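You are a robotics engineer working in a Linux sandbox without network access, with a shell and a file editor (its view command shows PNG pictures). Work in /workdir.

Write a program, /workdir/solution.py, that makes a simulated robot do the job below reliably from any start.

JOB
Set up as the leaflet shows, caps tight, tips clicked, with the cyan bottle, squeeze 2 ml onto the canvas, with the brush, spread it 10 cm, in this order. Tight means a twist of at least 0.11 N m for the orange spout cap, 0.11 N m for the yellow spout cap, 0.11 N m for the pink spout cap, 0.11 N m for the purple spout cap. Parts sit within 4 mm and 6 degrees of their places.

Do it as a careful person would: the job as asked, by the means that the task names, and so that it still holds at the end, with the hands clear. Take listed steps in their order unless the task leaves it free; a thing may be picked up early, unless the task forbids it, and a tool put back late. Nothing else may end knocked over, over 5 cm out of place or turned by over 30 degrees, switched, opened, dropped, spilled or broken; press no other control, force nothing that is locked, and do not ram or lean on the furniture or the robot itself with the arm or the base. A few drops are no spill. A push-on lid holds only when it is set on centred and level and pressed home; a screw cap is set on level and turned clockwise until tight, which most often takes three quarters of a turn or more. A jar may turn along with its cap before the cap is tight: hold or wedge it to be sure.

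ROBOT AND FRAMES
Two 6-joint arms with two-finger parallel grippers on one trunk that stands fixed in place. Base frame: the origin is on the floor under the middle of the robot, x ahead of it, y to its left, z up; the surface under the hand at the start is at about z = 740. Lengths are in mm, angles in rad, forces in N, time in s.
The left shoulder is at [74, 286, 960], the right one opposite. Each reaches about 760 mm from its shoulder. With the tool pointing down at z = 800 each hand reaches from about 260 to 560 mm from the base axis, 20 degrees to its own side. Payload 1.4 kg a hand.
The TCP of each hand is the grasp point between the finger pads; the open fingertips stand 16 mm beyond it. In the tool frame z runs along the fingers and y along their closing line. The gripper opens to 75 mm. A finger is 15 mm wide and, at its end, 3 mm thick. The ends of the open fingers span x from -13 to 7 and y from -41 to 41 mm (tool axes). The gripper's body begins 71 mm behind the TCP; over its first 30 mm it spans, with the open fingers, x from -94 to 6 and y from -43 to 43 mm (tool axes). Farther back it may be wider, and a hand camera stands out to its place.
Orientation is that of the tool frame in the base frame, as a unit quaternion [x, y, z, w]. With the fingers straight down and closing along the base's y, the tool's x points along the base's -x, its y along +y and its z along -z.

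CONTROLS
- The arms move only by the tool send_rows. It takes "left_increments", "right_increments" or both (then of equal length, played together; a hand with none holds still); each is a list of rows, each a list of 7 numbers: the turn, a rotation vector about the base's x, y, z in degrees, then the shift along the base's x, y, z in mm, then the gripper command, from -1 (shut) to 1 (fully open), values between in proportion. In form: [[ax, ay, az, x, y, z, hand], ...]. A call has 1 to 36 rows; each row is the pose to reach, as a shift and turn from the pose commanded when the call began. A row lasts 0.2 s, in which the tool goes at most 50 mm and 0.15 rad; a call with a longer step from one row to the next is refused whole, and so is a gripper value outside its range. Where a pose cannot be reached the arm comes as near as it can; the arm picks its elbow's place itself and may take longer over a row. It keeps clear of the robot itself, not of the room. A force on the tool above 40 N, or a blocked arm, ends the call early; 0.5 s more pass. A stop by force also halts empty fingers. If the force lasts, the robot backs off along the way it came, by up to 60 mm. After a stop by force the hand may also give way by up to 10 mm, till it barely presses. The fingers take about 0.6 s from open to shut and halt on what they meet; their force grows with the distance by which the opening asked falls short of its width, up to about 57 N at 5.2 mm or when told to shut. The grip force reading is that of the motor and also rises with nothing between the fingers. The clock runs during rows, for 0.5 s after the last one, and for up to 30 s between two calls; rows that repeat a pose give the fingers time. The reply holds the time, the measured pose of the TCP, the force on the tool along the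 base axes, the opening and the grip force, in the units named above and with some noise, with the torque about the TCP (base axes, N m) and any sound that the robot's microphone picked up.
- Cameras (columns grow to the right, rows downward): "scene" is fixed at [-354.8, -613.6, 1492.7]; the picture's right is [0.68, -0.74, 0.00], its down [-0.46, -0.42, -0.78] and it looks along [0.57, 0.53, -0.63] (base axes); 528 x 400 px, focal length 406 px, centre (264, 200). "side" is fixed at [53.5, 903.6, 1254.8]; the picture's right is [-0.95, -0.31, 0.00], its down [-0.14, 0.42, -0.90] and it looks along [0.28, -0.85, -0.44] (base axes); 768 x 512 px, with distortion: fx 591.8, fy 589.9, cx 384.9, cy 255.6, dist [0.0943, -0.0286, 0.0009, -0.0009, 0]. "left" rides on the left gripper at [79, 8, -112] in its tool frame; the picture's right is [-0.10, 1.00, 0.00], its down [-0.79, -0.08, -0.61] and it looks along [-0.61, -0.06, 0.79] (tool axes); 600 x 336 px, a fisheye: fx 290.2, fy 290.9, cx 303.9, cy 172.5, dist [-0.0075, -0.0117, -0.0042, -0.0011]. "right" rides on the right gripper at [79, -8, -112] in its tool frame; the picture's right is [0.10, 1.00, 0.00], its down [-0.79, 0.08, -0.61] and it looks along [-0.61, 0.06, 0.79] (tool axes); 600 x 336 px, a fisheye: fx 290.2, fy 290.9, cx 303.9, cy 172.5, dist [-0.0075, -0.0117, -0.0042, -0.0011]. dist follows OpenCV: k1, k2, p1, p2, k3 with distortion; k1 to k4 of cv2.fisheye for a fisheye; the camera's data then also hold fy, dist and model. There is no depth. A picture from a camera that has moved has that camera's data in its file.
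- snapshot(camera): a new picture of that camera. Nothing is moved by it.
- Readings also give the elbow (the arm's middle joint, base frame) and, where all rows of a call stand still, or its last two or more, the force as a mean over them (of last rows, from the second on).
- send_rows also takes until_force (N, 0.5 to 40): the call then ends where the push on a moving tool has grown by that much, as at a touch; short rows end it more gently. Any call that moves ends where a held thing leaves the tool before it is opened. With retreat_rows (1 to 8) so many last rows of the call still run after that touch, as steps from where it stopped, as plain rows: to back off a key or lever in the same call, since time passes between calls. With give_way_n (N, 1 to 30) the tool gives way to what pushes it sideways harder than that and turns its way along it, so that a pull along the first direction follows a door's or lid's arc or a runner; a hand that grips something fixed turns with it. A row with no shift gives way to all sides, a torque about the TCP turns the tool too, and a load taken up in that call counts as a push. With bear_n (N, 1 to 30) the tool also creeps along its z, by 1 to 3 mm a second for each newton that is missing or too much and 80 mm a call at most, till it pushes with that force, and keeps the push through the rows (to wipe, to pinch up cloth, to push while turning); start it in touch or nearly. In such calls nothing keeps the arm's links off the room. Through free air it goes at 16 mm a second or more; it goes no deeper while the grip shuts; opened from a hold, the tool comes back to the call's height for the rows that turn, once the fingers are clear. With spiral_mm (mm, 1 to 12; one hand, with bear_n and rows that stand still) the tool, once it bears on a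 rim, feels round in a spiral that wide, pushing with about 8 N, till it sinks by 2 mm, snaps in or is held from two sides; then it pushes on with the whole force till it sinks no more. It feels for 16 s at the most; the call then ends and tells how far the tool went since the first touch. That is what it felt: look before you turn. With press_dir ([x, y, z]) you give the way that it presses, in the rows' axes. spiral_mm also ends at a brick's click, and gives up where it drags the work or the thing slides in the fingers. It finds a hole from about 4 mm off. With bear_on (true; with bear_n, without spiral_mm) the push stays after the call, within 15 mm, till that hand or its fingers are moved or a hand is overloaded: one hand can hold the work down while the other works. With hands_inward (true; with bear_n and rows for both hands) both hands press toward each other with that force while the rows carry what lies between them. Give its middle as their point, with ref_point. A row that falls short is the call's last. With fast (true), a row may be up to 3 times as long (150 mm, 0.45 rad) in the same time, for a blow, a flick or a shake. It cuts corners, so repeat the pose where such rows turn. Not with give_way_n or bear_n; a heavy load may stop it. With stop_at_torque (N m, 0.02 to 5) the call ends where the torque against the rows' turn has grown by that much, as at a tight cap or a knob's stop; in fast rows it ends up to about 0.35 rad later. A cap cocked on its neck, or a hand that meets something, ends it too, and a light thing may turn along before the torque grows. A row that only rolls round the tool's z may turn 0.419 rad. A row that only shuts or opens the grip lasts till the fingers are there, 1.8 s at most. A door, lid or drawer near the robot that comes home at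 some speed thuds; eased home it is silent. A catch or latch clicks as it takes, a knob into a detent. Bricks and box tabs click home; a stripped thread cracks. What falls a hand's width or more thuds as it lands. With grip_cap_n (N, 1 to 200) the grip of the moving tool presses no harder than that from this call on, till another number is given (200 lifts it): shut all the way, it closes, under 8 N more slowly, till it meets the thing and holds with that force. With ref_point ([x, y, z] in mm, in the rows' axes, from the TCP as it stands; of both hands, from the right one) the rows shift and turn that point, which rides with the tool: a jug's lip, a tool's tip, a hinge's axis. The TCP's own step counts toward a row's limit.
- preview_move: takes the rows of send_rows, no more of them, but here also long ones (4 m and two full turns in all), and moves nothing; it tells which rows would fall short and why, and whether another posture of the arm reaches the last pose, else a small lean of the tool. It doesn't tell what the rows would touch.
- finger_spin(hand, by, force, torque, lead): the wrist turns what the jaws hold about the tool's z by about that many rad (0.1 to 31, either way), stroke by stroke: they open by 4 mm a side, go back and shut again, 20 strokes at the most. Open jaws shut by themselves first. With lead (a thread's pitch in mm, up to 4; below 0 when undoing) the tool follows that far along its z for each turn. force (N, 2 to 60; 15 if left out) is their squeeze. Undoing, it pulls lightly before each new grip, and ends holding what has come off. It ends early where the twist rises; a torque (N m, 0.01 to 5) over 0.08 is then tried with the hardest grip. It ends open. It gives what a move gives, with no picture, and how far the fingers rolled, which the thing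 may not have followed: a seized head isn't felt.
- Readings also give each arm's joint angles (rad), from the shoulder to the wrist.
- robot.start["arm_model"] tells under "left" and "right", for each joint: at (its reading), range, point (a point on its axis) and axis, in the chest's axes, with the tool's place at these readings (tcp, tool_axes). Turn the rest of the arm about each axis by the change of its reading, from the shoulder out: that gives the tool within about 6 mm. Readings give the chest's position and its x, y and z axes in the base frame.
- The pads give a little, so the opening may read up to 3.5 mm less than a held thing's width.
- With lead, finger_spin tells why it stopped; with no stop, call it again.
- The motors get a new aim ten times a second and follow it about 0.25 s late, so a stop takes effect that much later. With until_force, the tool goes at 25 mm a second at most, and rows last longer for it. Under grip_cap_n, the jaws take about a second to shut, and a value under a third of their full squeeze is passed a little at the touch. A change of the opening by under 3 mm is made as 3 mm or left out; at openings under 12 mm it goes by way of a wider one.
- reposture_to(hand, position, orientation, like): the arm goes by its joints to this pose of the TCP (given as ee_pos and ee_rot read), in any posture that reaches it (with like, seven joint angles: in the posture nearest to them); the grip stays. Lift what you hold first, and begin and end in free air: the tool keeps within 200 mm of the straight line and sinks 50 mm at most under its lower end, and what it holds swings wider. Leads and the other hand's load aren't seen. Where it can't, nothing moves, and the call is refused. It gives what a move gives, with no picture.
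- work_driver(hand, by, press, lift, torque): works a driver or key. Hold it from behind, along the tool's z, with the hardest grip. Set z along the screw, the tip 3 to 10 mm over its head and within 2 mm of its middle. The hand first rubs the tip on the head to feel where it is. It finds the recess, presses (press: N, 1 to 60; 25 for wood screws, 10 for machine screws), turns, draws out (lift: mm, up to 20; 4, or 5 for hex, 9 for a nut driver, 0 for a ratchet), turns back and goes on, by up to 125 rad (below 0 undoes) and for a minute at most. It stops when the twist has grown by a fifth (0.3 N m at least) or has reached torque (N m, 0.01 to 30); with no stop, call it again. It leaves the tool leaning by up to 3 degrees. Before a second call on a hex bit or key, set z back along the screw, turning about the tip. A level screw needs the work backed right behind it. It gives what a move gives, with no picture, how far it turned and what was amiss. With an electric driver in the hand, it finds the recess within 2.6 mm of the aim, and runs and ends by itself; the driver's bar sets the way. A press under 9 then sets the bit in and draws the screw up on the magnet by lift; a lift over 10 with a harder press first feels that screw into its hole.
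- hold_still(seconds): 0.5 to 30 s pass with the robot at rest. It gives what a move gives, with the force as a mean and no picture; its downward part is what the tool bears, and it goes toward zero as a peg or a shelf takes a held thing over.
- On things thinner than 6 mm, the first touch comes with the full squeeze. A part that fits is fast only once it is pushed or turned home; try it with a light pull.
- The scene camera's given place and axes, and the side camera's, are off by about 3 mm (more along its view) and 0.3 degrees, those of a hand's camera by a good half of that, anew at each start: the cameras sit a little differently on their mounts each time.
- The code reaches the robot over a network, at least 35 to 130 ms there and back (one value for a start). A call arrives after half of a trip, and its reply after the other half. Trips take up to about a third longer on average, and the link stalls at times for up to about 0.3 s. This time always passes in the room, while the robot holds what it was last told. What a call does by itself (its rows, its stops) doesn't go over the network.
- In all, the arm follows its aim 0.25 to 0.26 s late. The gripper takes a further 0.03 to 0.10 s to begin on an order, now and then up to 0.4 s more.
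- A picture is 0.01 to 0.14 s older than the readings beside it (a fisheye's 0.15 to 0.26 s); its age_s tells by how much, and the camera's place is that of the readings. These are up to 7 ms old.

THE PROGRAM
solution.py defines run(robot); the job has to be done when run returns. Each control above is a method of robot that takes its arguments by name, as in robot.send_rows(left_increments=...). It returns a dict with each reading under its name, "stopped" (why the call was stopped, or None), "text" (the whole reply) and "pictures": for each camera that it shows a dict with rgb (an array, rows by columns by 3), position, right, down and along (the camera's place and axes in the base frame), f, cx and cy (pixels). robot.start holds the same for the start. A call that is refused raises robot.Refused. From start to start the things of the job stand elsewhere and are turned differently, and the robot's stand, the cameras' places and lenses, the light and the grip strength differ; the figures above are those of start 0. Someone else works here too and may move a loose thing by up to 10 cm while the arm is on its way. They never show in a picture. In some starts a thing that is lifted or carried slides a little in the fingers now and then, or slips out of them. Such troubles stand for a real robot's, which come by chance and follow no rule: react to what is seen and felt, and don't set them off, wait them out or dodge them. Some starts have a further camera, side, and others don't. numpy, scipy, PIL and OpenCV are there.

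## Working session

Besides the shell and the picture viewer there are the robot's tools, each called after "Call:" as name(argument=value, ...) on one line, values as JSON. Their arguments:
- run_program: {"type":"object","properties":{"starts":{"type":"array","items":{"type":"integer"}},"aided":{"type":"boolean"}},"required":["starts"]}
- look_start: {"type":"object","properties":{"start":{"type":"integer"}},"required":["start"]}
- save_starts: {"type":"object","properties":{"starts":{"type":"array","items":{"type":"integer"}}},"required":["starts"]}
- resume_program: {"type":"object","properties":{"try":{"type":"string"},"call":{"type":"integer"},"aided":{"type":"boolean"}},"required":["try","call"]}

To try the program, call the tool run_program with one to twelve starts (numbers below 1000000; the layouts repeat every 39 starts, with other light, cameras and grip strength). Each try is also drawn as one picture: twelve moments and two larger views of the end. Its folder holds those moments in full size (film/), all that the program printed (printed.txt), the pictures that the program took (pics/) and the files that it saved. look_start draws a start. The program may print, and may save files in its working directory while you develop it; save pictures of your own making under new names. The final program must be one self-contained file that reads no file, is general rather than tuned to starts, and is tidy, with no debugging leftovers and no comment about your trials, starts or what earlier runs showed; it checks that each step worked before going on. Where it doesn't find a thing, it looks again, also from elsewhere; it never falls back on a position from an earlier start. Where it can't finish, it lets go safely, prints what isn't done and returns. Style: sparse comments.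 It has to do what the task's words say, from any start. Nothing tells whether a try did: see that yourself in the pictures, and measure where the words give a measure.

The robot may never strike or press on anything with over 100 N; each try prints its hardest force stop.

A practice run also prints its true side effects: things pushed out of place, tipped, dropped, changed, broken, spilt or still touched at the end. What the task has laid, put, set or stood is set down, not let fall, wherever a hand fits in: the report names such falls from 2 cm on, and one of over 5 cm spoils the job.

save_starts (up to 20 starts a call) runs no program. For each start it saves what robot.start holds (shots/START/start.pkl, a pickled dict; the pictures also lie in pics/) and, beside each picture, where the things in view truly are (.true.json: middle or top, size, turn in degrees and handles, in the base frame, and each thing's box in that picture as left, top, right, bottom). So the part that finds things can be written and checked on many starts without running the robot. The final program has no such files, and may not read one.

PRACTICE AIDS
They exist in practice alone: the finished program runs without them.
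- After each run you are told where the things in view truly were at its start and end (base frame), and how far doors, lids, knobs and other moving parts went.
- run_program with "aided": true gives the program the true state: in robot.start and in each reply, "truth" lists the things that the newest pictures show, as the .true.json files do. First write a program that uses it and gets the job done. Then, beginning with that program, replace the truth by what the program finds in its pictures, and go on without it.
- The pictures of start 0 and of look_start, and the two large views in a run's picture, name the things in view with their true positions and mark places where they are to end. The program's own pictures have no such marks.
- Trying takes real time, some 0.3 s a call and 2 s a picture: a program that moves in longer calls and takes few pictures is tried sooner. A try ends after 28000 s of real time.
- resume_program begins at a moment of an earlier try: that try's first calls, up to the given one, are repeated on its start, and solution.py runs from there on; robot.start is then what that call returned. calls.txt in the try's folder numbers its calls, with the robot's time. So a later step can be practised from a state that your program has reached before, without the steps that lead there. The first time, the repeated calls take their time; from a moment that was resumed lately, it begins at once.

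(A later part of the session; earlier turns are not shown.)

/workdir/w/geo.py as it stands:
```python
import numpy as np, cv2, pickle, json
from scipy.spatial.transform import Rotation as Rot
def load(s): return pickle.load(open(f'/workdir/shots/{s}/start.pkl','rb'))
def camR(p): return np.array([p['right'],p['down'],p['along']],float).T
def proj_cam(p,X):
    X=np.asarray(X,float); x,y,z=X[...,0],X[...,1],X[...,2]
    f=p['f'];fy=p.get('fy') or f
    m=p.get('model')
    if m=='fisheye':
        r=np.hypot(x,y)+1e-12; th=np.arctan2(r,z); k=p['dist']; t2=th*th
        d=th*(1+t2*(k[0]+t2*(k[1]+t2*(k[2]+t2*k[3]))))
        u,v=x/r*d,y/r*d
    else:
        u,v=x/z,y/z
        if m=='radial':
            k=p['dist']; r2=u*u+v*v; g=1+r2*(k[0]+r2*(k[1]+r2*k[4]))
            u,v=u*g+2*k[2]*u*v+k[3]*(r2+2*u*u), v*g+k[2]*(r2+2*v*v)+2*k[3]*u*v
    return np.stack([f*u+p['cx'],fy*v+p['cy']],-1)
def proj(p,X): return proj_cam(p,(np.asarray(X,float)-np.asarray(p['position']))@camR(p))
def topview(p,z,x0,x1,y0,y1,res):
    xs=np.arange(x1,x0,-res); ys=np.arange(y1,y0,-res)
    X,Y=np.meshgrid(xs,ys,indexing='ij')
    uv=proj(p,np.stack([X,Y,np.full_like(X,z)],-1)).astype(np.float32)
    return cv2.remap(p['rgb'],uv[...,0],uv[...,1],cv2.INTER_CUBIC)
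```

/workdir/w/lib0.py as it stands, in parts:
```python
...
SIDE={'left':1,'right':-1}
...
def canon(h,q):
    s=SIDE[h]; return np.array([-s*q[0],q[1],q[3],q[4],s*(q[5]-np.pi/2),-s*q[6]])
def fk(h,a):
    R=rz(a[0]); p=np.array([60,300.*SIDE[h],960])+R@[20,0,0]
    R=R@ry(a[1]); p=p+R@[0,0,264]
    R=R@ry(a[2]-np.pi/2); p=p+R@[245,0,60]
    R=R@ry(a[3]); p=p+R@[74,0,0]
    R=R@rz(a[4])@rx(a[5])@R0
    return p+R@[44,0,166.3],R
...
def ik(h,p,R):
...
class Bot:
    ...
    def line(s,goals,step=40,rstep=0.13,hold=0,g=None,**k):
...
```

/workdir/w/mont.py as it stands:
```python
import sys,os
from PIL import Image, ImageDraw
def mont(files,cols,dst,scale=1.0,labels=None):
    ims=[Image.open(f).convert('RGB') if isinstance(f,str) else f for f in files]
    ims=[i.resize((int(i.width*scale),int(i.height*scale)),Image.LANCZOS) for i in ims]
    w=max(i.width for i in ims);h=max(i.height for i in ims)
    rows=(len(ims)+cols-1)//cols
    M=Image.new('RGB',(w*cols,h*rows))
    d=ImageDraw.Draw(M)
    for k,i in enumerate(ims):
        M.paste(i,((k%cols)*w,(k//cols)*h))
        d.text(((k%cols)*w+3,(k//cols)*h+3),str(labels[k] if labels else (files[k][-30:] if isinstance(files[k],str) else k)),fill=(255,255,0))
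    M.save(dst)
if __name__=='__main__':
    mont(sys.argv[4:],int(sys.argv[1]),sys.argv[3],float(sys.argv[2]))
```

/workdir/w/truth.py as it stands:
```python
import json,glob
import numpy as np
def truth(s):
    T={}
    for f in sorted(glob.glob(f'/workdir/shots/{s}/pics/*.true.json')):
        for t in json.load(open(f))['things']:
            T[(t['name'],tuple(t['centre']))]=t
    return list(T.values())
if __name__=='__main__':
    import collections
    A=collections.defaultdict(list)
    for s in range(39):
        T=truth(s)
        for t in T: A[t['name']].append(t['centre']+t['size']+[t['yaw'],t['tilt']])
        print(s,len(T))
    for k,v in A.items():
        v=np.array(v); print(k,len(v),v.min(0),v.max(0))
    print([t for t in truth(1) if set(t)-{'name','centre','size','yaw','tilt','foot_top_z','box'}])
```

View /workdir/w/a.png

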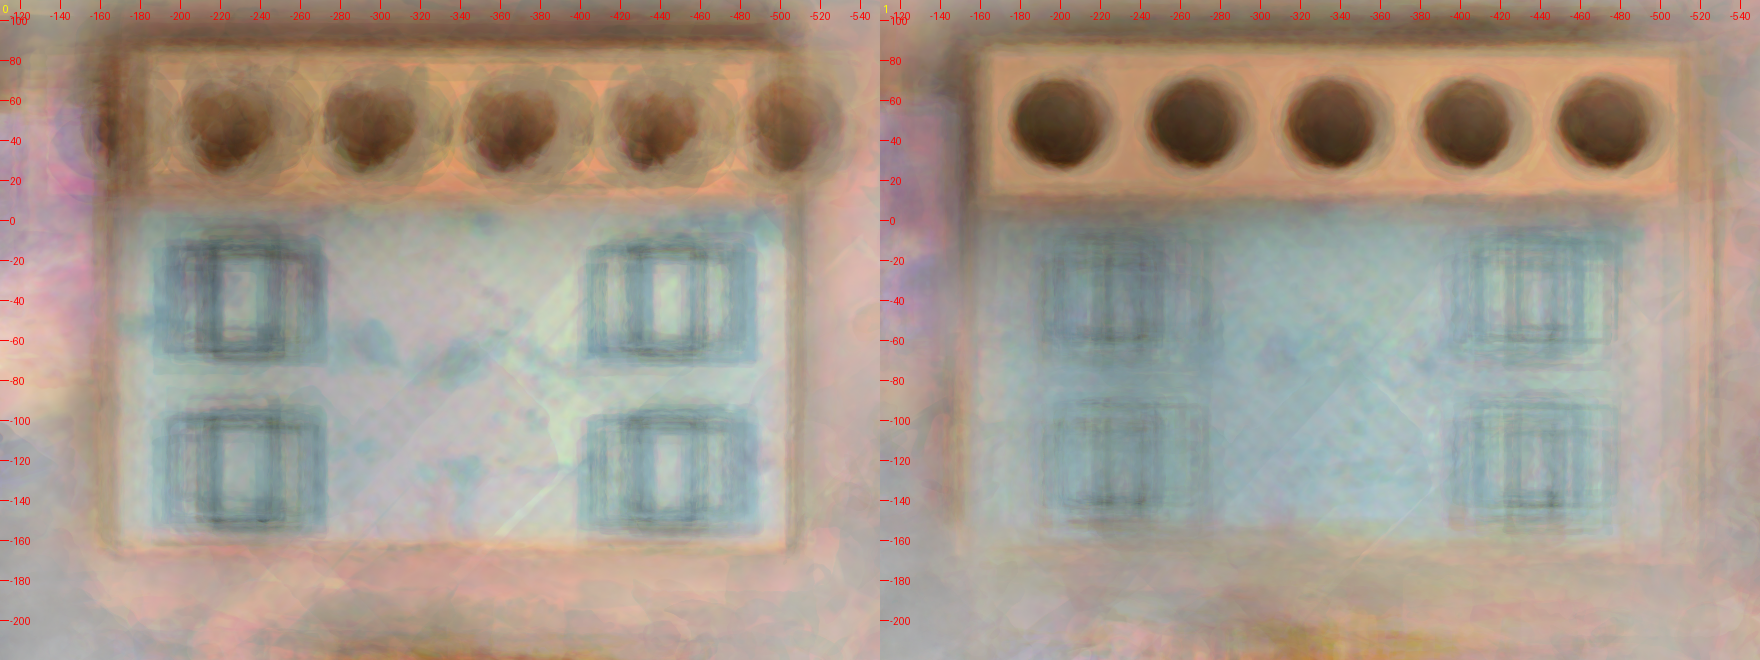

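```bash
cd /workdir; python3 - <<'E'
import sys; sys.path.insert(0,'w')
from geo import *
from truth import truth
from PIL import Image, ImageDraw
from mont import mont
out=[];lab=[]
for s in range(39):
    d=load(s); c=[t['centre'] for t in truth(s) if t['name']=='canvas'][0]
    p=d['pictures']['side'] 
    if s in (7,28,0,15,18,36): p=d['pictures']['scene'] if s in(7,28) else p
    v=topview(p,750,c[0]-250,c[0]+60,c[1]-540,c[1]-130,1.4)
    im=Image.fromarray(v); dr=ImageDraw.Draw(im)
    for y in (-230,-442): dr.line([(-130-y)/1.4,30,(-130-y)/1.4,170],fill=(255,0,0))
    out.append(im); lab.append(s)
mont(out,7,'w/a.png',0.95,labels=lab)
E
```

```text
(no output)
```

View /workdir/w/a.png

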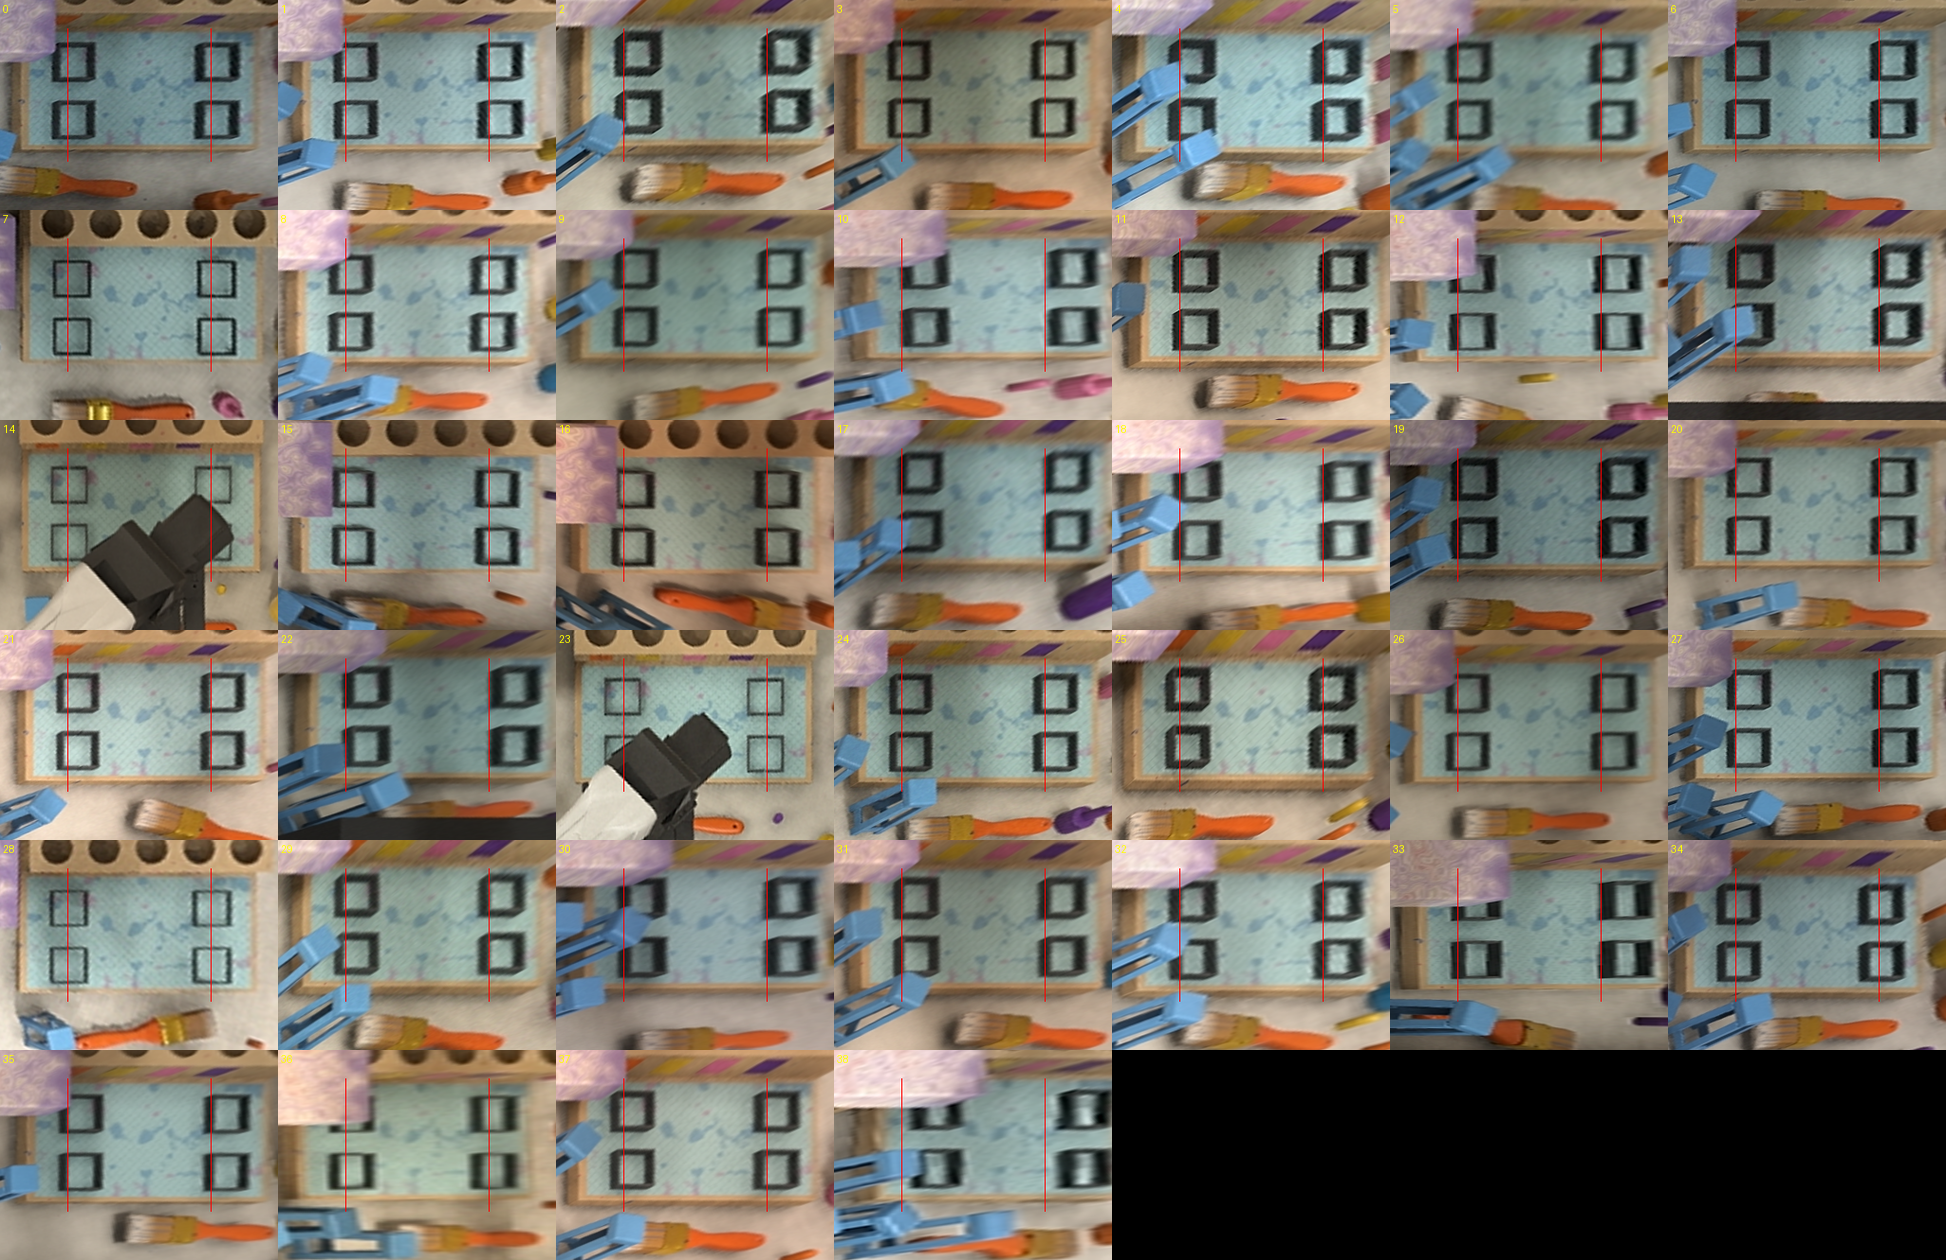

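```bash
cd /workdir; python3 - <<'E'
import sys; sys.path.insert(0,'w')
from lib0 import *
from mont import mont
from PIL import Image, ImageDraw
D=pickle.load(open('runs/004_start1/data.pkl','rb'))
out=[]
for gap in (75,4):
    ims=[p['rgb'].astype(float) for p in D['pics'] if p['cam']=='left' and abs(D['log'][p['log']]['left_finger_gap']-gap)<3]
    m=np.median(ims,0); m=np.clip((m/110)**0.8*255,0,255).astype(np.uint8)
    im=Image.fromarray(m[110:,110:510]).resize((1600,904),Image.BICUBIC); dr=ImageDraw.Draw(im)
    for u in range(120,510,20): dr.line([(u-110+.5)*4,0,(u-110+.5)*4,904],fill=(255,0,0) if u%100==0 else (0,160,255)); dr.text(((u-110)*4+4,2),str(u),fill=(255,0,0))
    for v in range(120,336,20): dr.line([0,(v-110+.5)*4,1600,(v-110+.5)*4],fill=(255,0,0) if v%100==0 else (0,160,255)); dr.text((2,(v-110)*4+4),str(v),fill=(255,0,0))
    out.append(im)
mont(out,1,'w/a.png',0.8)
E
```

```text
(no output)
```

View /workdir/w/a.png

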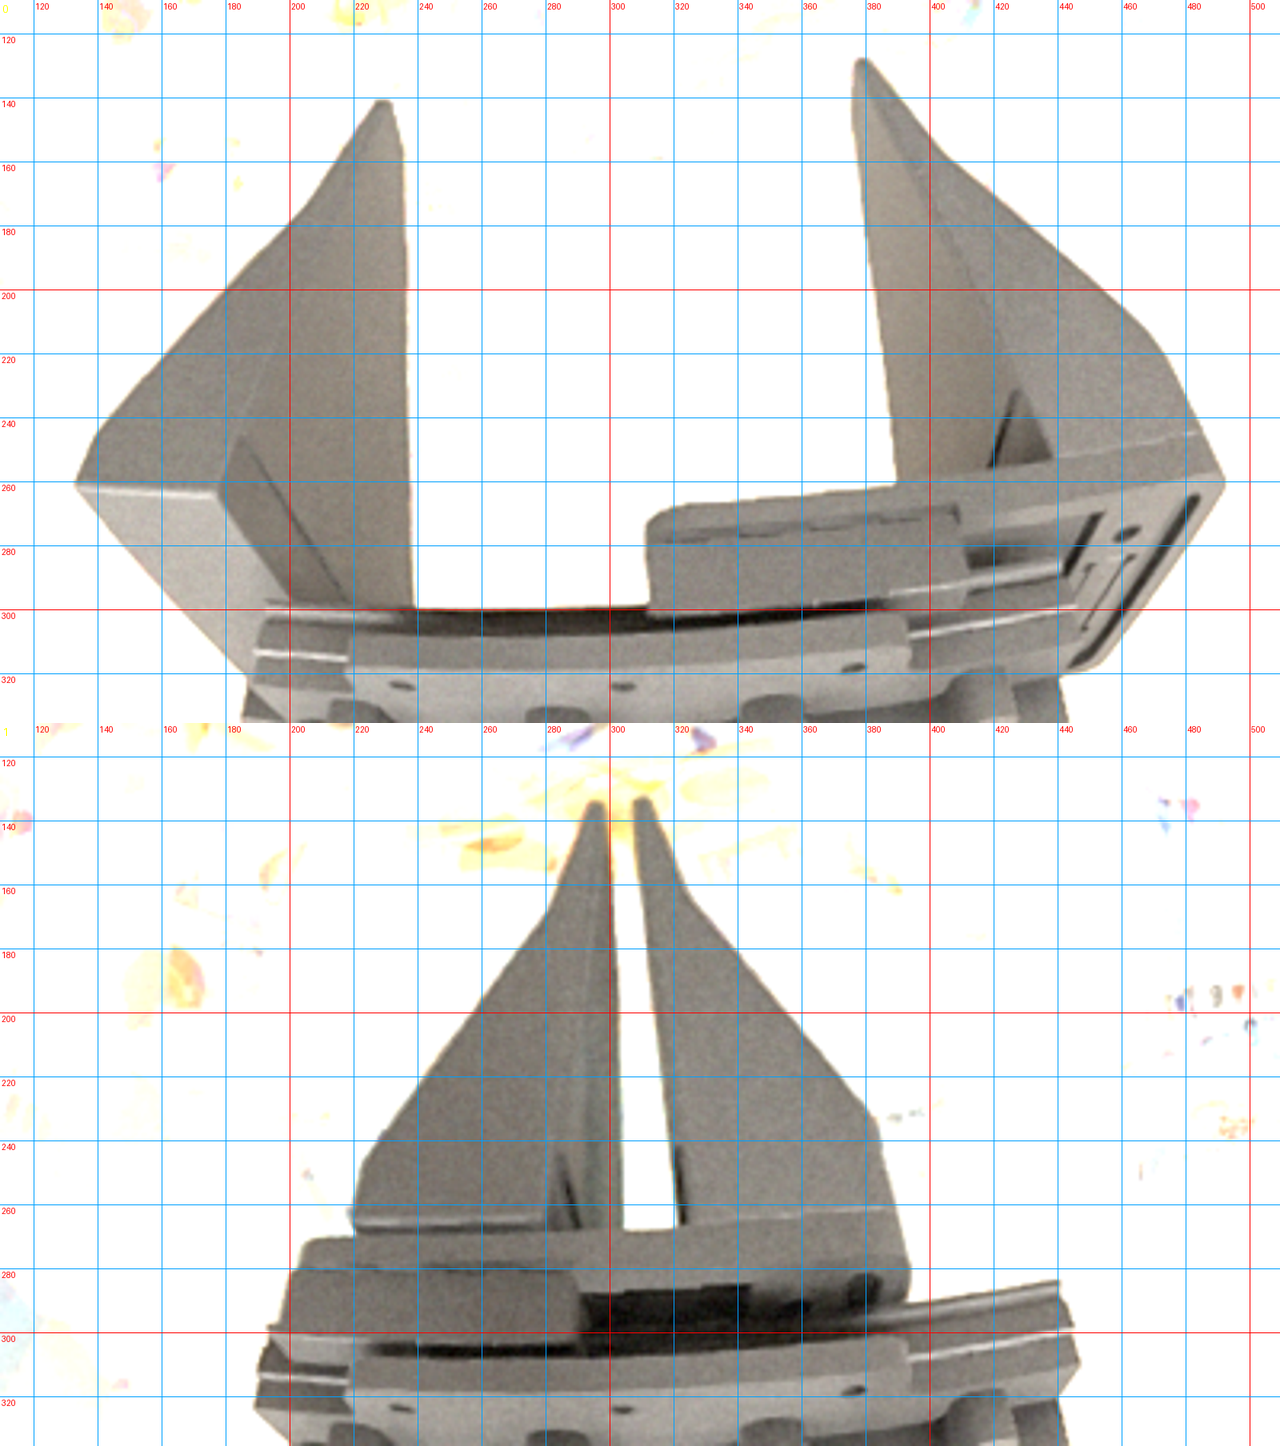

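```bash
cd /workdir; cat >> w/geo.py <<'E'
def rays_cam(p,uv):
    uv=np.asarray(uv,float); x=(uv[...,0]-p['cx'])/p['f']; y=(uv[...,1]-p['cy'])/(p.get('fy') or p['f'])
    if p.get('model')=='fisheye':
        d=np.hypot(x,y)+1e-12; th=d.copy(); k=p['dist']
        for _ in range(8):
            t2=th*th; th=d/(1+t2*(k[0]+t2*(k[1]+t2*(k[2]+t2*k[3]))))
        return np.stack([x/d*np.sin(th),y/d*np.sin(th),np.cos(th)],-1)
    r=np.stack([x,y,np.ones_like(x)],-1); return r/np.linalg.norm(r,axis=-1,keepdims=True)
E
python3 - <<'E'
import sys; sys.path.insert(0,'w')
from lib0 import *
from geo import *
np.set_printoptions(precision=2,suppress=True,linewidth=160)
D=pickle.load(open('runs/004_start1/data.pkl','rb'))
M={}
for h in SIDE:
    ts=[];Rs=[]
    for s in range(3):
      D=pickle.load(open(f'runs/004_start{s}/data.pkl','rb')); t1=[]
      for p in D['pics']:
        if p['cam']!=h: continue
        L=D['log'][p['log']]; P,R=fk(h,canon(h,L[h+'_joint angles']))
        P=np.array(L[h+'_ee_pos']); R=Rot.from_quat(L[h+'_ee_rot']).as_matrix()
        t1.append(R.T@(p['position']-P)); Rs.append(R.T@camR(p))
      print(h,s,np.mean(t1,0),np.std(t1,0)); ts+=t1
    M[h]=(np.mean(ts,0),Rot.from_matrix(Rs).mean().as_matrix()); print(M[h][1].round(4).tolist(), Rot.from_matrix(M[h][1]).as_euler('ZYX',degrees=True),Rot.from_matrix(M[h][1]).as_quat().round(5).tolist())
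p=[p for p in D['pics'] if p['cam']=='left'][0]; t,R=M['left']
for n,sg,a,b in [('tipA',-1,(229.5,141),(295.5,134)),('knee',-1,(205,174),(281,168)),('sh',-1,(140,245),(223,245)),('corner',-1,(133,261),(218,262)),('inner',-1,(178,263),(282,266)),
  ('tipB',1,(379,127.5),(310,132.5)),('knee',1,(404,157),(324,163)),('sh',1,(468,213),(383,235)),('corner',1,(492,260),(394,280)),('slot',1,(427,232),(322,242)),('slotA',-1,(185,246),(285,245))]:
    ra=R@rays_cam(p,a); rb=R@rays_cam(p,b)
    l,res,*_=np.linalg.lstsq(np.c_[ra,-rb],[0,sg*35.55,0],rcond=None); print(n,t+l[0]*ra,np.sqrt(res))
for uv in [(236,160),(237,220),(238,298),(376,148),(382,200),(389,258),(240,299),(310,299),(312,272),(440,284),(192,298)]:
    r=R@rays_cam(p,uv); print(uv,t+r*((37.45*np.sign(r[1])-t[1])/r[1]), t+r*(-71+112)/r[2])
E
```

```text
left 0 [  78.64    7.9  -111.82] [0.24 0.46 0.22]
left 1 [  78.92    8.07 -112.04] [0.51 0.24 0.18]
left 2 [  78.86    7.29 -111.94] [0.34 0.23 0.16]
[[-0.0977, -0.7869, -0.6093], [0.9952, -0.0771, -0.06], [0.0002, -0.6123, 0.7907]] [ 95.61  -0.01 -37.75] [-0.21724, -0.23975, 0.70098, 0.63558]
right 0 [  78.32   -7.95 -113.65] [0.4  0.24 0.22]
right 1 [  78.35   -7.74 -113.44] [0.36 0.31 0.17]
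right 2 [  78.81   -8.06 -113.76] [0.41 0.19 0.15]
[[0.0973, -0.7871, -0.6091], [0.9953, 0.0772, 0.0592], [0.0004, -0.6119, 0.7909]] [ 84.42  -0.02 -37.73] [-0.23938, -0.21736, 0.6357, 0.70095]
tipA [  4.08 -39.48  17.43] [0.28]
knee [  4.93 -45.05 -11.45] [0.11]
sh [  4.38 -62.85 -52.78] [0.36]
corner [  4.07 -63.23 -60.38] [0.89]
inner [  6.05 -41.66 -61.46] [0.95]
tipB [ 5.4  39.17 16.01] [0.03]
knee [  5.39  44.75 -11.13] [0.01]
sh [  1.11  63.11 -44.26] [4.13]
corner [  1.98  63.03 -67.56] [0.67]
slot [  4.48  41.89 -53.19] [0.22]
slotA [  6.11 -41.04 -54.1 ] [0.34]
(236, 160) [ -5.97 -37.45  13.72] [ 51.15  -7.   -70.94]
(237, 220) [-26.32 -37.45 -11.26] [ 35.99 -10.66 -70.94]
(238, 298) [-47.18 -37.45 -45.68] [  0.85 -20.22 -70.94]
(376, 148) [-5.31 37.45 13.37] [ 51.28  17.47 -70.94]
(382, 200) [-22.94  37.45  -7.57] [ 38.83  19.42 -70.94]
(389, 258) [-37.41  37.45 -33.3 ] [ 18.21  23.24 -70.94]
(240, 299) [-50.38 -37.45 -44.56] [  0.19 -19.76 -70.94]
(310, 299) [-522.7   -37.45  199.07] [ -0.49   1.79 -70.94]
(312, 272) [-610.78  -37.45  330.19] [ 14.86   3.56 -70.94]
(440, 284) [ 11.15  37.45 -77.01] [ -0.61  42.62 -70.94]
(192, 298) [ -1.88 -37.45 -70.32] [ -0.69 -36.78 -70.94]
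```

```bash
cd /workdir; cat > w/trayfit.py <<'E'
import sys; sys.path.insert(0,'/workdir/w')
from lib0 import *
from geo import *
from truth import truth
from scipy.optimize import least_squares
from scipy import ndimage as ndi
MOUNT={'left':(np.array([78.8,7.8,-111.9]),Rot.from_quat([-0.21724,-0.23975,0.70098,0.63558]).as_matrix()),
       'right':(np.array([78.5,-7.9,-113.6]),Rot.from_quat([-0.23938,-0.21736,0.6357,0.70095]).as_matrix())}
def tool_of(p):
    t,R=MOUNT[p['cam']]; Rt=Rot.from_matrix(camR(p)@R.T).as_matrix(); return np.array(p['position'])-Rt@t,Rt
def gripmask(p,gap):
    t,R=MOUNT[p['cam']]; m=np.zeros(p['rgb'].shape[:2],np.uint8); g=gap/2
    for s in (1,-1):
        for pts in ([(6,g,17),(6,g+3,17),(-7,g,15),(6,g+8,-11),(-27,g,-11),(6,g,-11)],[(6,g+8,-11),(-27,g,-11),(6,g,-11),(6,g+26,-48),(6,g+26,-69),(6,g,-69),(-60,g,-60),(-60,g+26,-69)]):
            P=np.array(pts,float)*[1,s,1]; cv2.fillConvexPoly(m,cv2.convexHull(np.round(proj_cam(p,(P-t)@R)).astype(np.int32)),1)
    m[255:,175:455]=1
    m=cv2.dilate(m,np.ones((11,11),np.uint8))
    v,u=np.mgrid[:m.shape[0],:m.shape[1]]; m[np.hypot(u-p['cx'],v-p['cy'])>300]=1
    return m==0
G0=dict(fx=41,fy=102.5,fh=25.5,fz=752,mx0=-80,my=164,mz=748,rx0=91,rx1=165,ry=171,rz=775,hx=128,hp=68,hr=23.5,fx0=0)
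def model(G):
    P=[];T=[];K=[]
    def seg(a,b,n,k):
        a,b=np.array(a,float),np.array(b,float)
        for t in (np.arange(n)+.5)/n: P.append(a+(b-a)*t);T.append((b-a)/np.linalg.norm(b-a));K.append(k)
    for sx in (1,-1):
        for sy in (1,-1):
            c=np.array([sx*G['fx'],sy*G['fy'],G['fz']]); h=G['fh']
            for s in (1,-1):
                seg(c+[s*h,-18,0],c+[s*h,18,0],5,0); seg(c+[-18,s*h,0],c+[18,s*h,0],5,0)
    z=G['mz']
    seg([G['mx0'],155,z],[G['mx0'],-155,z],30,1); seg([-70,-G['my'],z],[70,-G['my'],z],14,1); seg([70,G['my'],z],[-70,G['my'],z],14,1)
    for i in range(-2,3):
        for a in np.arange(20)/20*2*np.pi:
            P.append([G['hx']+G['hr']*np.cos(a),i*G['hp']+G['hr']*np.sin(a),G['rz']]);T.append([-np.sin(a),np.cos(a),0]);K.append(2)
    z=G['rz']
    seg([G['rx0'],160,z],[G['rx0'],-160,z],30,3); seg([G['rx1'],-160,z],[G['rx1'],160,z],30,4)
    seg([100,-G['ry'],z],[155,-G['ry'],z],6,4); seg([155,G['ry'],z],[100,G['ry'],z],6,4)
    return np.array(P),np.array(T),np.array(K)
def chans(p):
    I=p['rgb'].astype(np.float32); L=np.log(cv2.GaussianBlur(I,(0,0),0.7)+12)
    Y=cv2.GaussianBlur(I,(0,0),0.7).mean(2); Y=Y/np.percentile(Y,80)
    return Y,L[...,2]-L[...,0]
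def pr(p,t,R,X): return proj_cam(p,(X-t)@R)
def measure(p,t,R,P,T,K,w):
    uv=pr(p,t,R,P); inn=pr(p,t,R,P+np.cross([0,0,1],T))-uv; d=pr(p,t,R,P+T)-uv
    n=np.c_[-d[:,1],d[:,0]]; n/=np.linalg.norm(n,axis=1,keepdims=True); n*=np.sign((n*inn).sum(1))[:,None]
    s=np.arange(-w-3,w+3.01,0.5); g=(uv[:,None]+s[None,:,None]*n[:,None]).astype(np.float32)
    Y,C=[cv2.remap(c,g[...,0],g[...,1],cv2.INTER_CUBIC) for c in p['ch']]
    ok=cv2.remap(p['mask'].astype(np.uint8),g[...,0],g[...,1],cv2.INTER_NEAREST).all(1)
    d1=lambda a:ndi.gaussian_filter1d(a,1.5,axis=1,order=1)*2
    S=np.select([K[:,None]==0,K[:,None]==1,K[:,None]==2,K[:,None]==3],[ndi.gaussian_filter1d(Y,3.5,axis=1,order=2)*10,d1(C),-d1(Y),d1(Y)],-d1(C))
    S=S[:,5:-5]; s=s[5:-5]; i=S[:,1:-1].argmax(1)+1; r=np.arange(len(i)); a,b,c=S[r,i-1],S[r,i],S[r,i+1]
    off=s[i]+0.25*(a-c)/np.minimum(a-2*b+c,-1e-9)
    ok&=(b>=a)&(b>=c)&(b>0.025)&(((P-t)@R)[:,2]>20)
    return uv+off[:,None]*n,n,ok
def pose(x,t,R): return t+x[:3],Rot.from_rotvec(x[3:]/200).as_matrix()@R
def fit(p,c,G):
    P,T,K=model(G); P=P+[c[0],c[1],0]; t,R=np.array(p['position']),Rot.from_matrix(camR(p)).as_matrix()
    Y,C=p['ch']; dark=cv2.morphologyEx(Y,cv2.MORPH_CLOSE,np.ones((31,31)))-Y; dark*=p['mask']; dark=cv2.GaussianBlur(dark,(0,0),2)
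    Cm=(C-np.median(C[p['mask']]))*p['mask']
    gx,gy=np.meshgrid(np.linspace(-70,80,8),np.linspace(-155,155,14)); M=np.c_[gx.ravel()+c[0],gy.ravel()+c[1],np.full(gx.size,748)]
    gx,gy=np.meshgrid([97,159],np.linspace(-165,165,20)); W=np.c_[gx.ravel()+c[0],gy.ravel()+c[1],np.full(gx.size,775)]
    H=np.array([[c[0]+128,c[1]+68*i,775] for i in range(-2,3)])
    def sm(I,X,t,R):
        u=pr(p,t,R,X).astype(np.float32); return cv2.remap(I,u[None,:,0],u[None,:,1],cv2.INTER_LINEAR).mean()
    def sc(x):
        a,b=pose(x,t,R); return 3*sm(dark,P[K==0],a,b)+0.7*sm(dark,H,a,b)+sm(Cm,M,a,b)-0.5*sm(Cm,W,a,b)
    rng=np.random.default_rng(0); mu=np.zeros(6); sd=np.array([8,8,8,10,10,10.])
    for it in range(10):
        X=mu+sd*rng.normal(size=(200,6)); S=np.array([sc(x) for x in X]); E=X[np.argsort(-S)[:25]]; mu=E.mean(0); sd=0.4*sd+0.6*E.std(0)
    t,R=pose(mu,t,R)
    for w in (7,5,4,3,2,2):
        uv,n,ok=measure(p,t,R,P,T,K,w)
        if ok.sum()<30: return None
        f=lambda x:np.r_[((pr(p,*pose(x,t,R),P[ok])-uv[ok])*n[ok]).sum(1),x*0.02]
        o=least_squares(f,np.zeros(6),loss='cauchy',f_scale=w/5); t,R=pose(o.x,t,R)
    return t,R,uv,n,ok,np.median(np.abs(o.fun))
def refine(pics,G,keys):
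    for it in range(3):
        P,T,K=model(G); ms=[measure(p,p['t'],p['R'],P+[*p['c'],0],T,K,2.5) for p in pics]
        from scipy.sparse import lil_matrix
        dP=[(model(dict(G,**{k:G[k]+1}))[0]-P) for k in keys]; nk=len(keys)
        for gn in range(4):
            P=model(G)[0]; H=np.eye(nk+6*len(pics))*1e-4; g=np.zeros(len(H)); allr=[]
            for j,(p,(uv,n,ok)) in enumerate(zip(pics,ms)):
                X=P[ok]+[*p['c'],0]; f=lambda X,x:((pr(p,*pose(x,p['t'],p['R']),X)-uv[ok])*n[ok]).sum(1)
                r=f(X,np.zeros(6)); J=np.array([(f(X+d[ok]*0.01,np.zeros(6))-r)*100 for d in dP]+[(f(X,e*0.01)-r)*100 for e in np.eye(6)]).T
                w=1/(1+(r/0.4)**2); ix=np.r_[:nk,nk+6*j:nk+6*j+6]; H[np.ix_(ix,ix)]+=J.T@(J*w[:,None]); g[ix]+=J.T@(w*r); allr.append(r)
            x=-np.linalg.solve(H,g); G=dict(G,**{k:G[k]+x[i] for i,k in enumerate(keys)})
            for j,p in enumerate(pics): p['t'],p['R']=pose(x[nk+6*j:nk+6*j+6],p['t'],p['R'])
        print(np.median(np.abs(np.concatenate(allr))),{k:round(float(v),2) for k,v in G.items()})
    return G
if __name__=='__main__':
    np.set_printoptions(precision=1,suppress=True,linewidth=160)
    pics=[]
    for s in range(3):
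        D=pickle.load(open(f'/workdir/runs/004_start{s}/data.pkl','rb')); c=[t['centre'] for t in truth(s) if t['name']=='canvas'][0]; c=(c[0]-80,c[1]-335)
        for i,p in enumerate(D['pics']):
            if p['cam'] not in SIDE: continue
            L=D['log'][p['log']]; p.update(s=s,i=i,c=c,L=L,prev=D['log'][p['log']-1],mask=gripmask(p,L[p['cam']+'_finger_gap']),ch=chans(p))
            o=fit(p,c,G0)
            if o is None: continue
            p['t'],p['R']=o[:2]; p['n']=o[4].sum(); p['e']=o[5]
            if o[4].sum()>130 and o[5]<0.6: pics.append(p)
    print(len(pics))
    G=refine(pics,G0,[k for k in G0 if k not in('fx0','hp','mz')])
    pickle.dump((G,pics),open('/workdir/w/fit1.pkl','wb'))
E
time python3 w/trayfit.py
```

```text
83
0.12441651040336169 {'fx': 41.83, 'fy': 105.01, 'fh': 25.18, 'fz': 750.94, 'mx0': -77.03, 'my': 165.18, 'mz': 748.0, 'rx0': 94.75, 'rx1': 166.83, 'ry': 174.96, 'rz': 772.0, 'hx': 129.48, 'hp': 68.0, 'hr': 22.67, 'fx0': 0.0}
0.11933993841324095 {'fx': 41.96, 'fy': 105.08, 'fh': 25.17, 'fz': 750.86, 'mx0': -76.81, 'my': 165.2, 'mz': 748.0, 'rx0': 94.93, 'rx1': 166.89, 'ry': 175.11, 'rz': 771.86, 'hx': 129.56, 'hp': 68.0, 'hr': 22.67, 'fx0': 0.0}
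0.11850221876298828 {'fx': 41.96, 'fy': 105.09, 'fh': 25.17, 'fz': 750.86, 'mx0': -76.8, 'my': 165.2, 'mz': 748.0, 'rx0': 94.94, 'rx1': 166.89, 'ry': 175.12, 'rz': 771.86, 'hx': 129.57, 'hp': 68.0, 'hr': 22.67, 'fx0': 0.0}
real	0m40.650s
user	0m39.790s
sys	0m0.940s
```

```bash
cd /workdir; cat > w/errs.py <<'E'
from trayfit import *
np.set_printoptions(precision=1,suppress=True,linewidth=170)
G,pics=pickle.load(open('/workdir/w/fit1.pkl','rb'))
for s in range(2):
  for h in SIDE:
    print(s,h)
    for p in pics:
        if p['s']!=s or p['cam']!=h: continue
        pt,Rt=tool_of(p); a=ik(h,pt,Rt)
        m,Rm=MOUNT[h]; R2=p['R']@Rm.T; p2=p['t']-R2@m; a2=ik(h,p2,R2)
        if a2 is None: continue
        prev=ik(h,*p['prev']['cmd'][h])
        print(p['i'],p['n'],'dp',p2-pt,'dr',np.degrees(Rot.from_matrix(Rt.T@R2).as_rotvec()),'dq',np.degrees(a2-a),'q',np.degrees(a).astype(int),'dir',np.sign(a-prev).astype(int))
E
cd w; python3 errs.py | sed 's/  */ /g'
```

```text
0 left
0 257 dp [ -0.4 0.3 -10. ] dr [ 1. 1.5 -2.1] dq [-0. 2.3 -0.7 0.3 0.4 -1.4] q [ -2 4 118 36 -24 47] dir [-1 -1 1 -1 -1 1]
1 183 dp [ 0. 4. -8.8] dr [ 1.3 1.6 -1.8] dq [ 0.6 2. -0.4 0.5 0.3 -1. ] q [-19 12 97 63 -6 49] dir [-1 1 -1 1 1 1]
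4 203 dp [ 4.4 9.1 -12.4] dr [-2.7 0.7 -0.4] dq [ 1.1 2. -0.6 1.3 0.3 -0.3] q [-46 43 46 81 20 -65] dir [-1 -1 -1 1 -1 1]
5 265 dp [-0.9 2.3 -9.6] dr [ 1. 1.8 -1.9] dq [ 0.2 2.1 -1. 1. 0.5 -1.2] q [-13 19 96 48 -17 46] dir [ 1 -1 1 -1 -1 1]
6 213 dp [ 5.8 10. -11.1] dr [-2.7 -0.4 -0.4] dq [1.4 1.4 0.4 0.4 0.3 0. ] q [-50 28 68 82 23 -91] dir [-1 1 -1 1 1 -1]
7 192 dp [ 2.9 4.8 -8.5] dr [-1.9 1.6 -1.3] dq [ 0.7 1.9 -0.2 0.7 0.7 -0.6] q [-36 18 78 83 0 -32] dir [ 1 -1 1 1 -1 1]
9 192 dp [ 3.2 6. -9.7] dr [-2.2 1.9 -1. ] dq [ 0.9 3.1 -3.1 2.7 0.2 -0.6] q [-30 37 47 84 8 -41] dir [-1 1 -1 1 1 -1]
10 238 dp [ 2.3 6.1 -13.6] dr [-0.5 2.5 -1.1] dq [ 1.1 2.7 -0.3 0.2 -0. -0.1] q [-32 -2 126 22 -1 2] dir [-1 -1 1 -1 -1 1]
11 197 dp [ 6.8 10.2 -11.8] dr [-2.9 0.2 -0.5] dq [ 1.5 2. -0.6 1.2 0.3 -0.1] q [-53 34 71 70 20 -80] dir [-1 1 -1 1 1 -1]
12 238 dp [ 2.2 5. -10.4] dr [-1.9 1.8 -0.4] dq [ 0.9 1.9 -0. 0.6 0.1 -0.2] q [-34 5 90 67 13 -38] dir [ 1 -1 1 -1 -1 1]
13 231 dp [ 0.7 2.6 -10.5] dr [-0.3 2.6 -1.1] dq [ 0.3 2.5 -1.8 1.9 0.4 -0.8] q [-23 32 54 76 -1 4] dir [ 1 1 -1 1 -1 1]
16 269 dp [ 2.6 -1.5 -5.9] dr [ 0.2 2. -1.3] dq [-0.1 2.3 -1.1 0.8 0. -1.4] q [ 5 9 89 80 0 5] dir [ 1 -1 1 1 1 -1]
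0 right
17 246 dp [ 1.7 -0.5 -11.1] dr [ 0.1 1.3 -2.2] dq [ 0.6 0.9 1.5 -1.6 -1. -1.7] q [ 8 2 97 66 9 -36] dir [ 1 -1 1 -1 1 -1]
18 131 dp [ 4. -2.2 -11. ] dr [ 1.3 -0.2 -2.7] dq [ 0.1 1.6 0.2 -1. -1.2 -2.4] q [ 32 25 76 54 -18 37] dir [ 1 1 -1 -1 -1 1]
19 185 dp [ 2.1 1.4 -12.1] dr [-0.2 1.3 -2.2] dq [ 1.1 1.3 1.4 -1.9 -1.1 -1.5] q [ 3 -7 114 54 18 -44] dir [-1 -1 1 1 1 -1]
20 185 dp [ 3.2 -1. -12.2] dr [ 1.1 0.5 -2.4] dq [ 0.3 1.4 0.6 -1.2 -1.1 -2.1] q [21 28 69 61 -5 14] dir [ 1 1 -1 1 -1 1]
21 220 dp [ 4.3 -1.1 -11.1] dr [ 0.8 1.2 -2.4] dq [ 0.2 1. 1. -1.1 -1.1 -2.2] q [ 34 35 50 82 2 -15] dir [ 1 1 -1 1 1 -1]
22 224 dp [ 2.3 0.2 -12.2] dr [ 0.9 0.7 -2.6] dq [ 0.5 1.4 0.7 -1.2 -1. -2.1] q [23 24 78 56 -1 3] dir [-1 -1 1 -1 -1 1]
23 238 dp [ 2.6 -0.4 -10.3] dr [ 1.1 0.5 -2.6] dq [ 0.8 1.3 1.1 -1.8 -1.1 -1.7] q [ 13 0 109 66 0 3] dir [-1 -1 1 1 1 -1]
24 223 dp [ 4.9 -2.1 -12.3] dr [ 0.5 1.3 -2.2] dq [ 0. 1.5 1.2 -1.7 -1. -2.4] q [ 32 -9 115 44 13 -22] dir [ 1 -1 1 -1 1 -1]
25 131 dp [ 1.2 1. -11.1] dr [ 1.1 0.5 -2.6] dq [ 0.8 0.9 1.1 -1.3 -1.4 -1.8] q [21 16 81 51 -6 11] dir [-1 1 -1 1 -1 1]
26 236 dp [ 5.1 -1.9 -10.8] dr [ 1.5 0.3 -2.6] dq [ 0.1 1.5 0.4 -1.2 -1.3 -2.4] q [45 15 91 54 -7 21] dir [ 1 -1 1 1 -1 1]
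27 227 dp [ 5.8 -2.4 -11.3] dr [ 1.5 -0.9 -3. ] dq [-0. 1.4 0.8 -1.6 -1.7 -2.8] q [ 61 20 86 50 -25 47] dir [ 1 1 -1 -1 -1 1]
28 191 dp [ 4.4 -1.3 -10.1] dr [ 1.5 0.4 -2.5] dq [ 0.4 1.3 0.6 -1.2 -1.4 -2.1] q [32 16 82 75 -1 14] dir [-1 -1 -1 1 1 -1]
29 263 dp [ 1.8 -0. -11.3] dr [ 0.8 0.9 -2.2] dq [ 0.7 1.2 1.1 -1.5 -1.1 -1.6] q [ 7 4 100 49 2 -5] dir [-1 -1 1 -1 1 -1]
31 205 dp [ 1.2 2. -12.5] dr [-0.7 1.5 -2.1] dq [ 0.7 1.3 0.6 -0.8 -1.1 -1.8] q [ 13 30 70 68 20 -60] dir [-1 1 -1 -1 1 -1]
33 257 dp [ 2. 0.5 -10.3] dr [ 0.7 0.7 -2.5] dq [ 0.9 0.9 1.5 -1.7 -0.8 -1.6] q [-5 10 89 80 0 -5] dir [-1 -1 1 -1 -1 -1]
1 left
0 254 dp [-1.5 0.4 -2.3] dr [-2.2 -0.8 -1.8] dq [-0.2 -1.8 2.9 -3.6 1. -3. ] q [ -2 3 118 36 -24 47] dir [-1 -1 1 -1 -1 1]
1 208 dp [-0.9 -1.2 -3.5] dr [-2.6 -0.9 -2.6] dq [-0.5 -2. 3.3 -3.9 1.1 -3.3] q [-19 12 97 63 -6 49] dir [-1 1 -1 1 1 1]
2 193 dp [-2. -3.1 -2.1] dr [-1.6 -2. -2.6] dq [-0.7 -2.1 4. -4.3 1.4 -3.4] q [-24 25 83 49 -5 13] dir [-1 1 -1 -1 1 -1]
3 207 dp [-1.4 -6.2 -2.8] dr [ 1.7 -1.7 -4. ] dq [-1.1 -2.8 6. -4.9 1.5 -3.9] q [-40 43 50 77 32 -75] dir [-1 1 -1 1 1 -1]
4 242 dp [-1.6 -7.2 -3.6] dr [ 1.3 -2. -3.6] dq [-1.2 -2.7 5.8 -4.8 1.6 -4.1] q [-46 43 45 81 20 -65] dir [-1 -1 -1 1 -1 1]
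5 238 dp [-1.7 -1.5 -2.4] dr [-2.4 -0.8 -2.1] dq [-0.6 -1.9 3.4 -4. 1.3 -3.4] q [-13 19 96 48 -16 46] dir [ 1 -1 1 -1 -1 1]
6 243 dp [-0.9 -7.9 -2.8] dr [ 2.1 -1.2 -3.7] dq [-1.4 -1.4 3. -3.2 1.4 -4.3] q [-50 28 69 82 23 -91] dir [-1 1 -1 1 1 -1]
9 245 dp [-0.2 -4.7 -3.5] dr [ 0.6 -2.4 -3.1] dq [-0.8 -3.4 6.5 -5.2 1.4 -3.6] q [-30 37 47 85 8 -42] dir [-1 1 -1 1 1 -1]
10 233 dp [-2.6 -4.1 -0.3] dr [-1.2 -2.5 -2.6] dq [-1.3 -1.7 2.8 -3.5 1.9 -3.7] q [-32 -2 126 21 -1 3] dir [-1 -1 1 -1 -1 1]
11 212 dp [-1.8 -8.3 -3.2] dr [ 1.8 -1.7 -3.6] dq [-1.4 -1.2 2.9 -3.3 1.5 -4.3] q [-53 34 71 71 20 -80] dir [-1 1 -1 1 1 -1]
12 282 dp [-1.2 -6.5 -0.8] dr [ 0.5 -2.7 -3.2] dq [-1.5 -1.9 2.7 -2.9 1.8 -4.1] q [-33 5 90 67 14 -38] dir [ 1 -1 1 -1 -1 1]
13 233 dp [-2.3 -4.2 -2.9] dr [-1.2 -2.3 -2.5] dq [-0.8 -3.5 6.4 -5.3 1.4 -3.3] q [-22 32 54 76 0 4] dir [ 1 1 -1 1 -1 1]
15 188 dp [-4.5 -5.7 -2.1] dr [-2. -1.7 -2.4] dq [-1.1 -2.9 5.8 -5.3 2. -3.8] q [-26 41 60 53 -8 17] dir [ 1 1 -1 -1 -1 1]
16 191 dp [ 1.4 2.1 -4.3] dr [-1.2 -2.4 -2.7] dq [ 0.2 -2. 3. -3.5 1. -2.5] q [ 5 9 89 80 0 5] dir [ 1 -1 1 1 1 -1]
1 right
17 228 dp [ 0.4 -1.1 -4.9] dr [-0.6 -1.1 -2.3] dq [-0.6 -0.7 1.9 -1.6 1.3 -2.8] q [ 8 2 97 66 9 -36] dir [ 1 -1 1 -1 1 -1]
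18 224 dp [-2.2 -0.2 -6.3] dr [-0.7 0.1 -2.5] dq [ 0.1 -0.5 2.2 -2. 0.6 -2.5] q [ 32 25 77 53 -18 37] dir [ 1 1 -1 -1 -1 1]
19 167 dp [ 0.6 -0.4 -4.7] dr [-0.6 -1.4 -2.7] dq [-0.7 -0.5 1.7 -1.5 1.6 -3.3] q [ 3 -7 114 54 18 -45] dir [-1 -1 1 1 1 -1]
20 257 dp [-1.7 -0.9 -5.1] dr [-1. -0.3 -2.4] dq [-0.2 -1. 2.8 -2.3 1. -2.5] q [21 27 70 60 -4 14] dir [ 1 1 -1 1 -1 1]
21 247 dp [ 1. -0.7 -5.9] dr [-0.6 -0.4 -2.3] dq [-0.2 -0.9 2.8 -2.1 0.7 -2.5] q [ 34 35 50 82 2 -14] dir [ 1 1 -1 1 1 -1]
22 238 dp [-1.3 1.1 -5.5] dr [-1. -0.2 -2.7] dq [ 0.1 -0.4 1.8 -1.7 1. -2.7] q [23 23 78 56 -1 3] dir [-1 -1 1 -1 -1 1]
23 164 dp [ 0.3 1.2 -4.5] dr [-1.2 -0.6 -2.5] dq [-0.1 -0.4 1.4 -1.7 1.2 -2.6] q [ 12 -1 109 65 0 3] dir [-1 -1 1 1 1 -1]
24 263 dp [-0.3 -2.2 -5.1] dr [-0.4 -0.3 -2.7] dq [-0.3 -0.6 1.7 -1.2 0.6 -2.9] q [ 32 -9 115 44 13 -22] dir [ 1 -1 1 -1 1 -1]
25 233 dp [-3.8 1.7 -5.2] dr [-1.1 -0.3 -2.7] dq [ 0.3 -1.2 2.8 -2.1 0.8 -2.5] q [21 16 81 51 -7 12] dir [-1 1 -1 1 -1 1]
26 250 dp [-0.8 -1.2 -6.8] dr [-0.5 0. -2.6] dq [ 0. -0.2 1.8 -1.8 0.5 -2.6] q [45 16 90 55 -7 21] dir [ 1 -1 1 1 -1 1]
27 259 dp [ -3.7 -1.2 -10.5] dr [-0.1 0.1 -3. ] dq [ 0.5 0. 2.3 -2.1 -0.1 -2.5] q [ 61 21 86 50 -25 48] dir [ 1 1 -1 -1 -1 1]
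28 150 dp [-0.4 0.4 -5.3] dr [-0.7 -0.3 -2.3] dq [ 0.1 -0.5 1.8 -1.8 0.6 -2.3] q [32 16 82 75 -1 14] dir [-1 -1 -1 1 1 -1]
29 272 dp [-1.6 0.2 -4.7] dr [-1.2 -0.7 -2.4] dq [-0.3 -0.9 2.1 -1.8 1.4 -2.6] q [ 8 4 100 50 1 -4] dir [-1 -1 1 -1 1 -1]
31 239 dp [ 0.2 -0.4 -3.6] dr [-0.2 -0.9 -2.6] dq [-0.3 -0.7 2. -1.5 1. -2.8] q [ 13 30 70 68 20 -61] dir [-1 1 -1 -1 1 -1]
33 192 dp [ 1.4 0. -3.6] dr [-1.6 -0.8 -2.2] dq [-0.6 -0.3 1.1 -1.3 1.7 -2.8] q [-4 9 90 80 0 -4] dir [-1 -1 1 -1 -1 -1]
```

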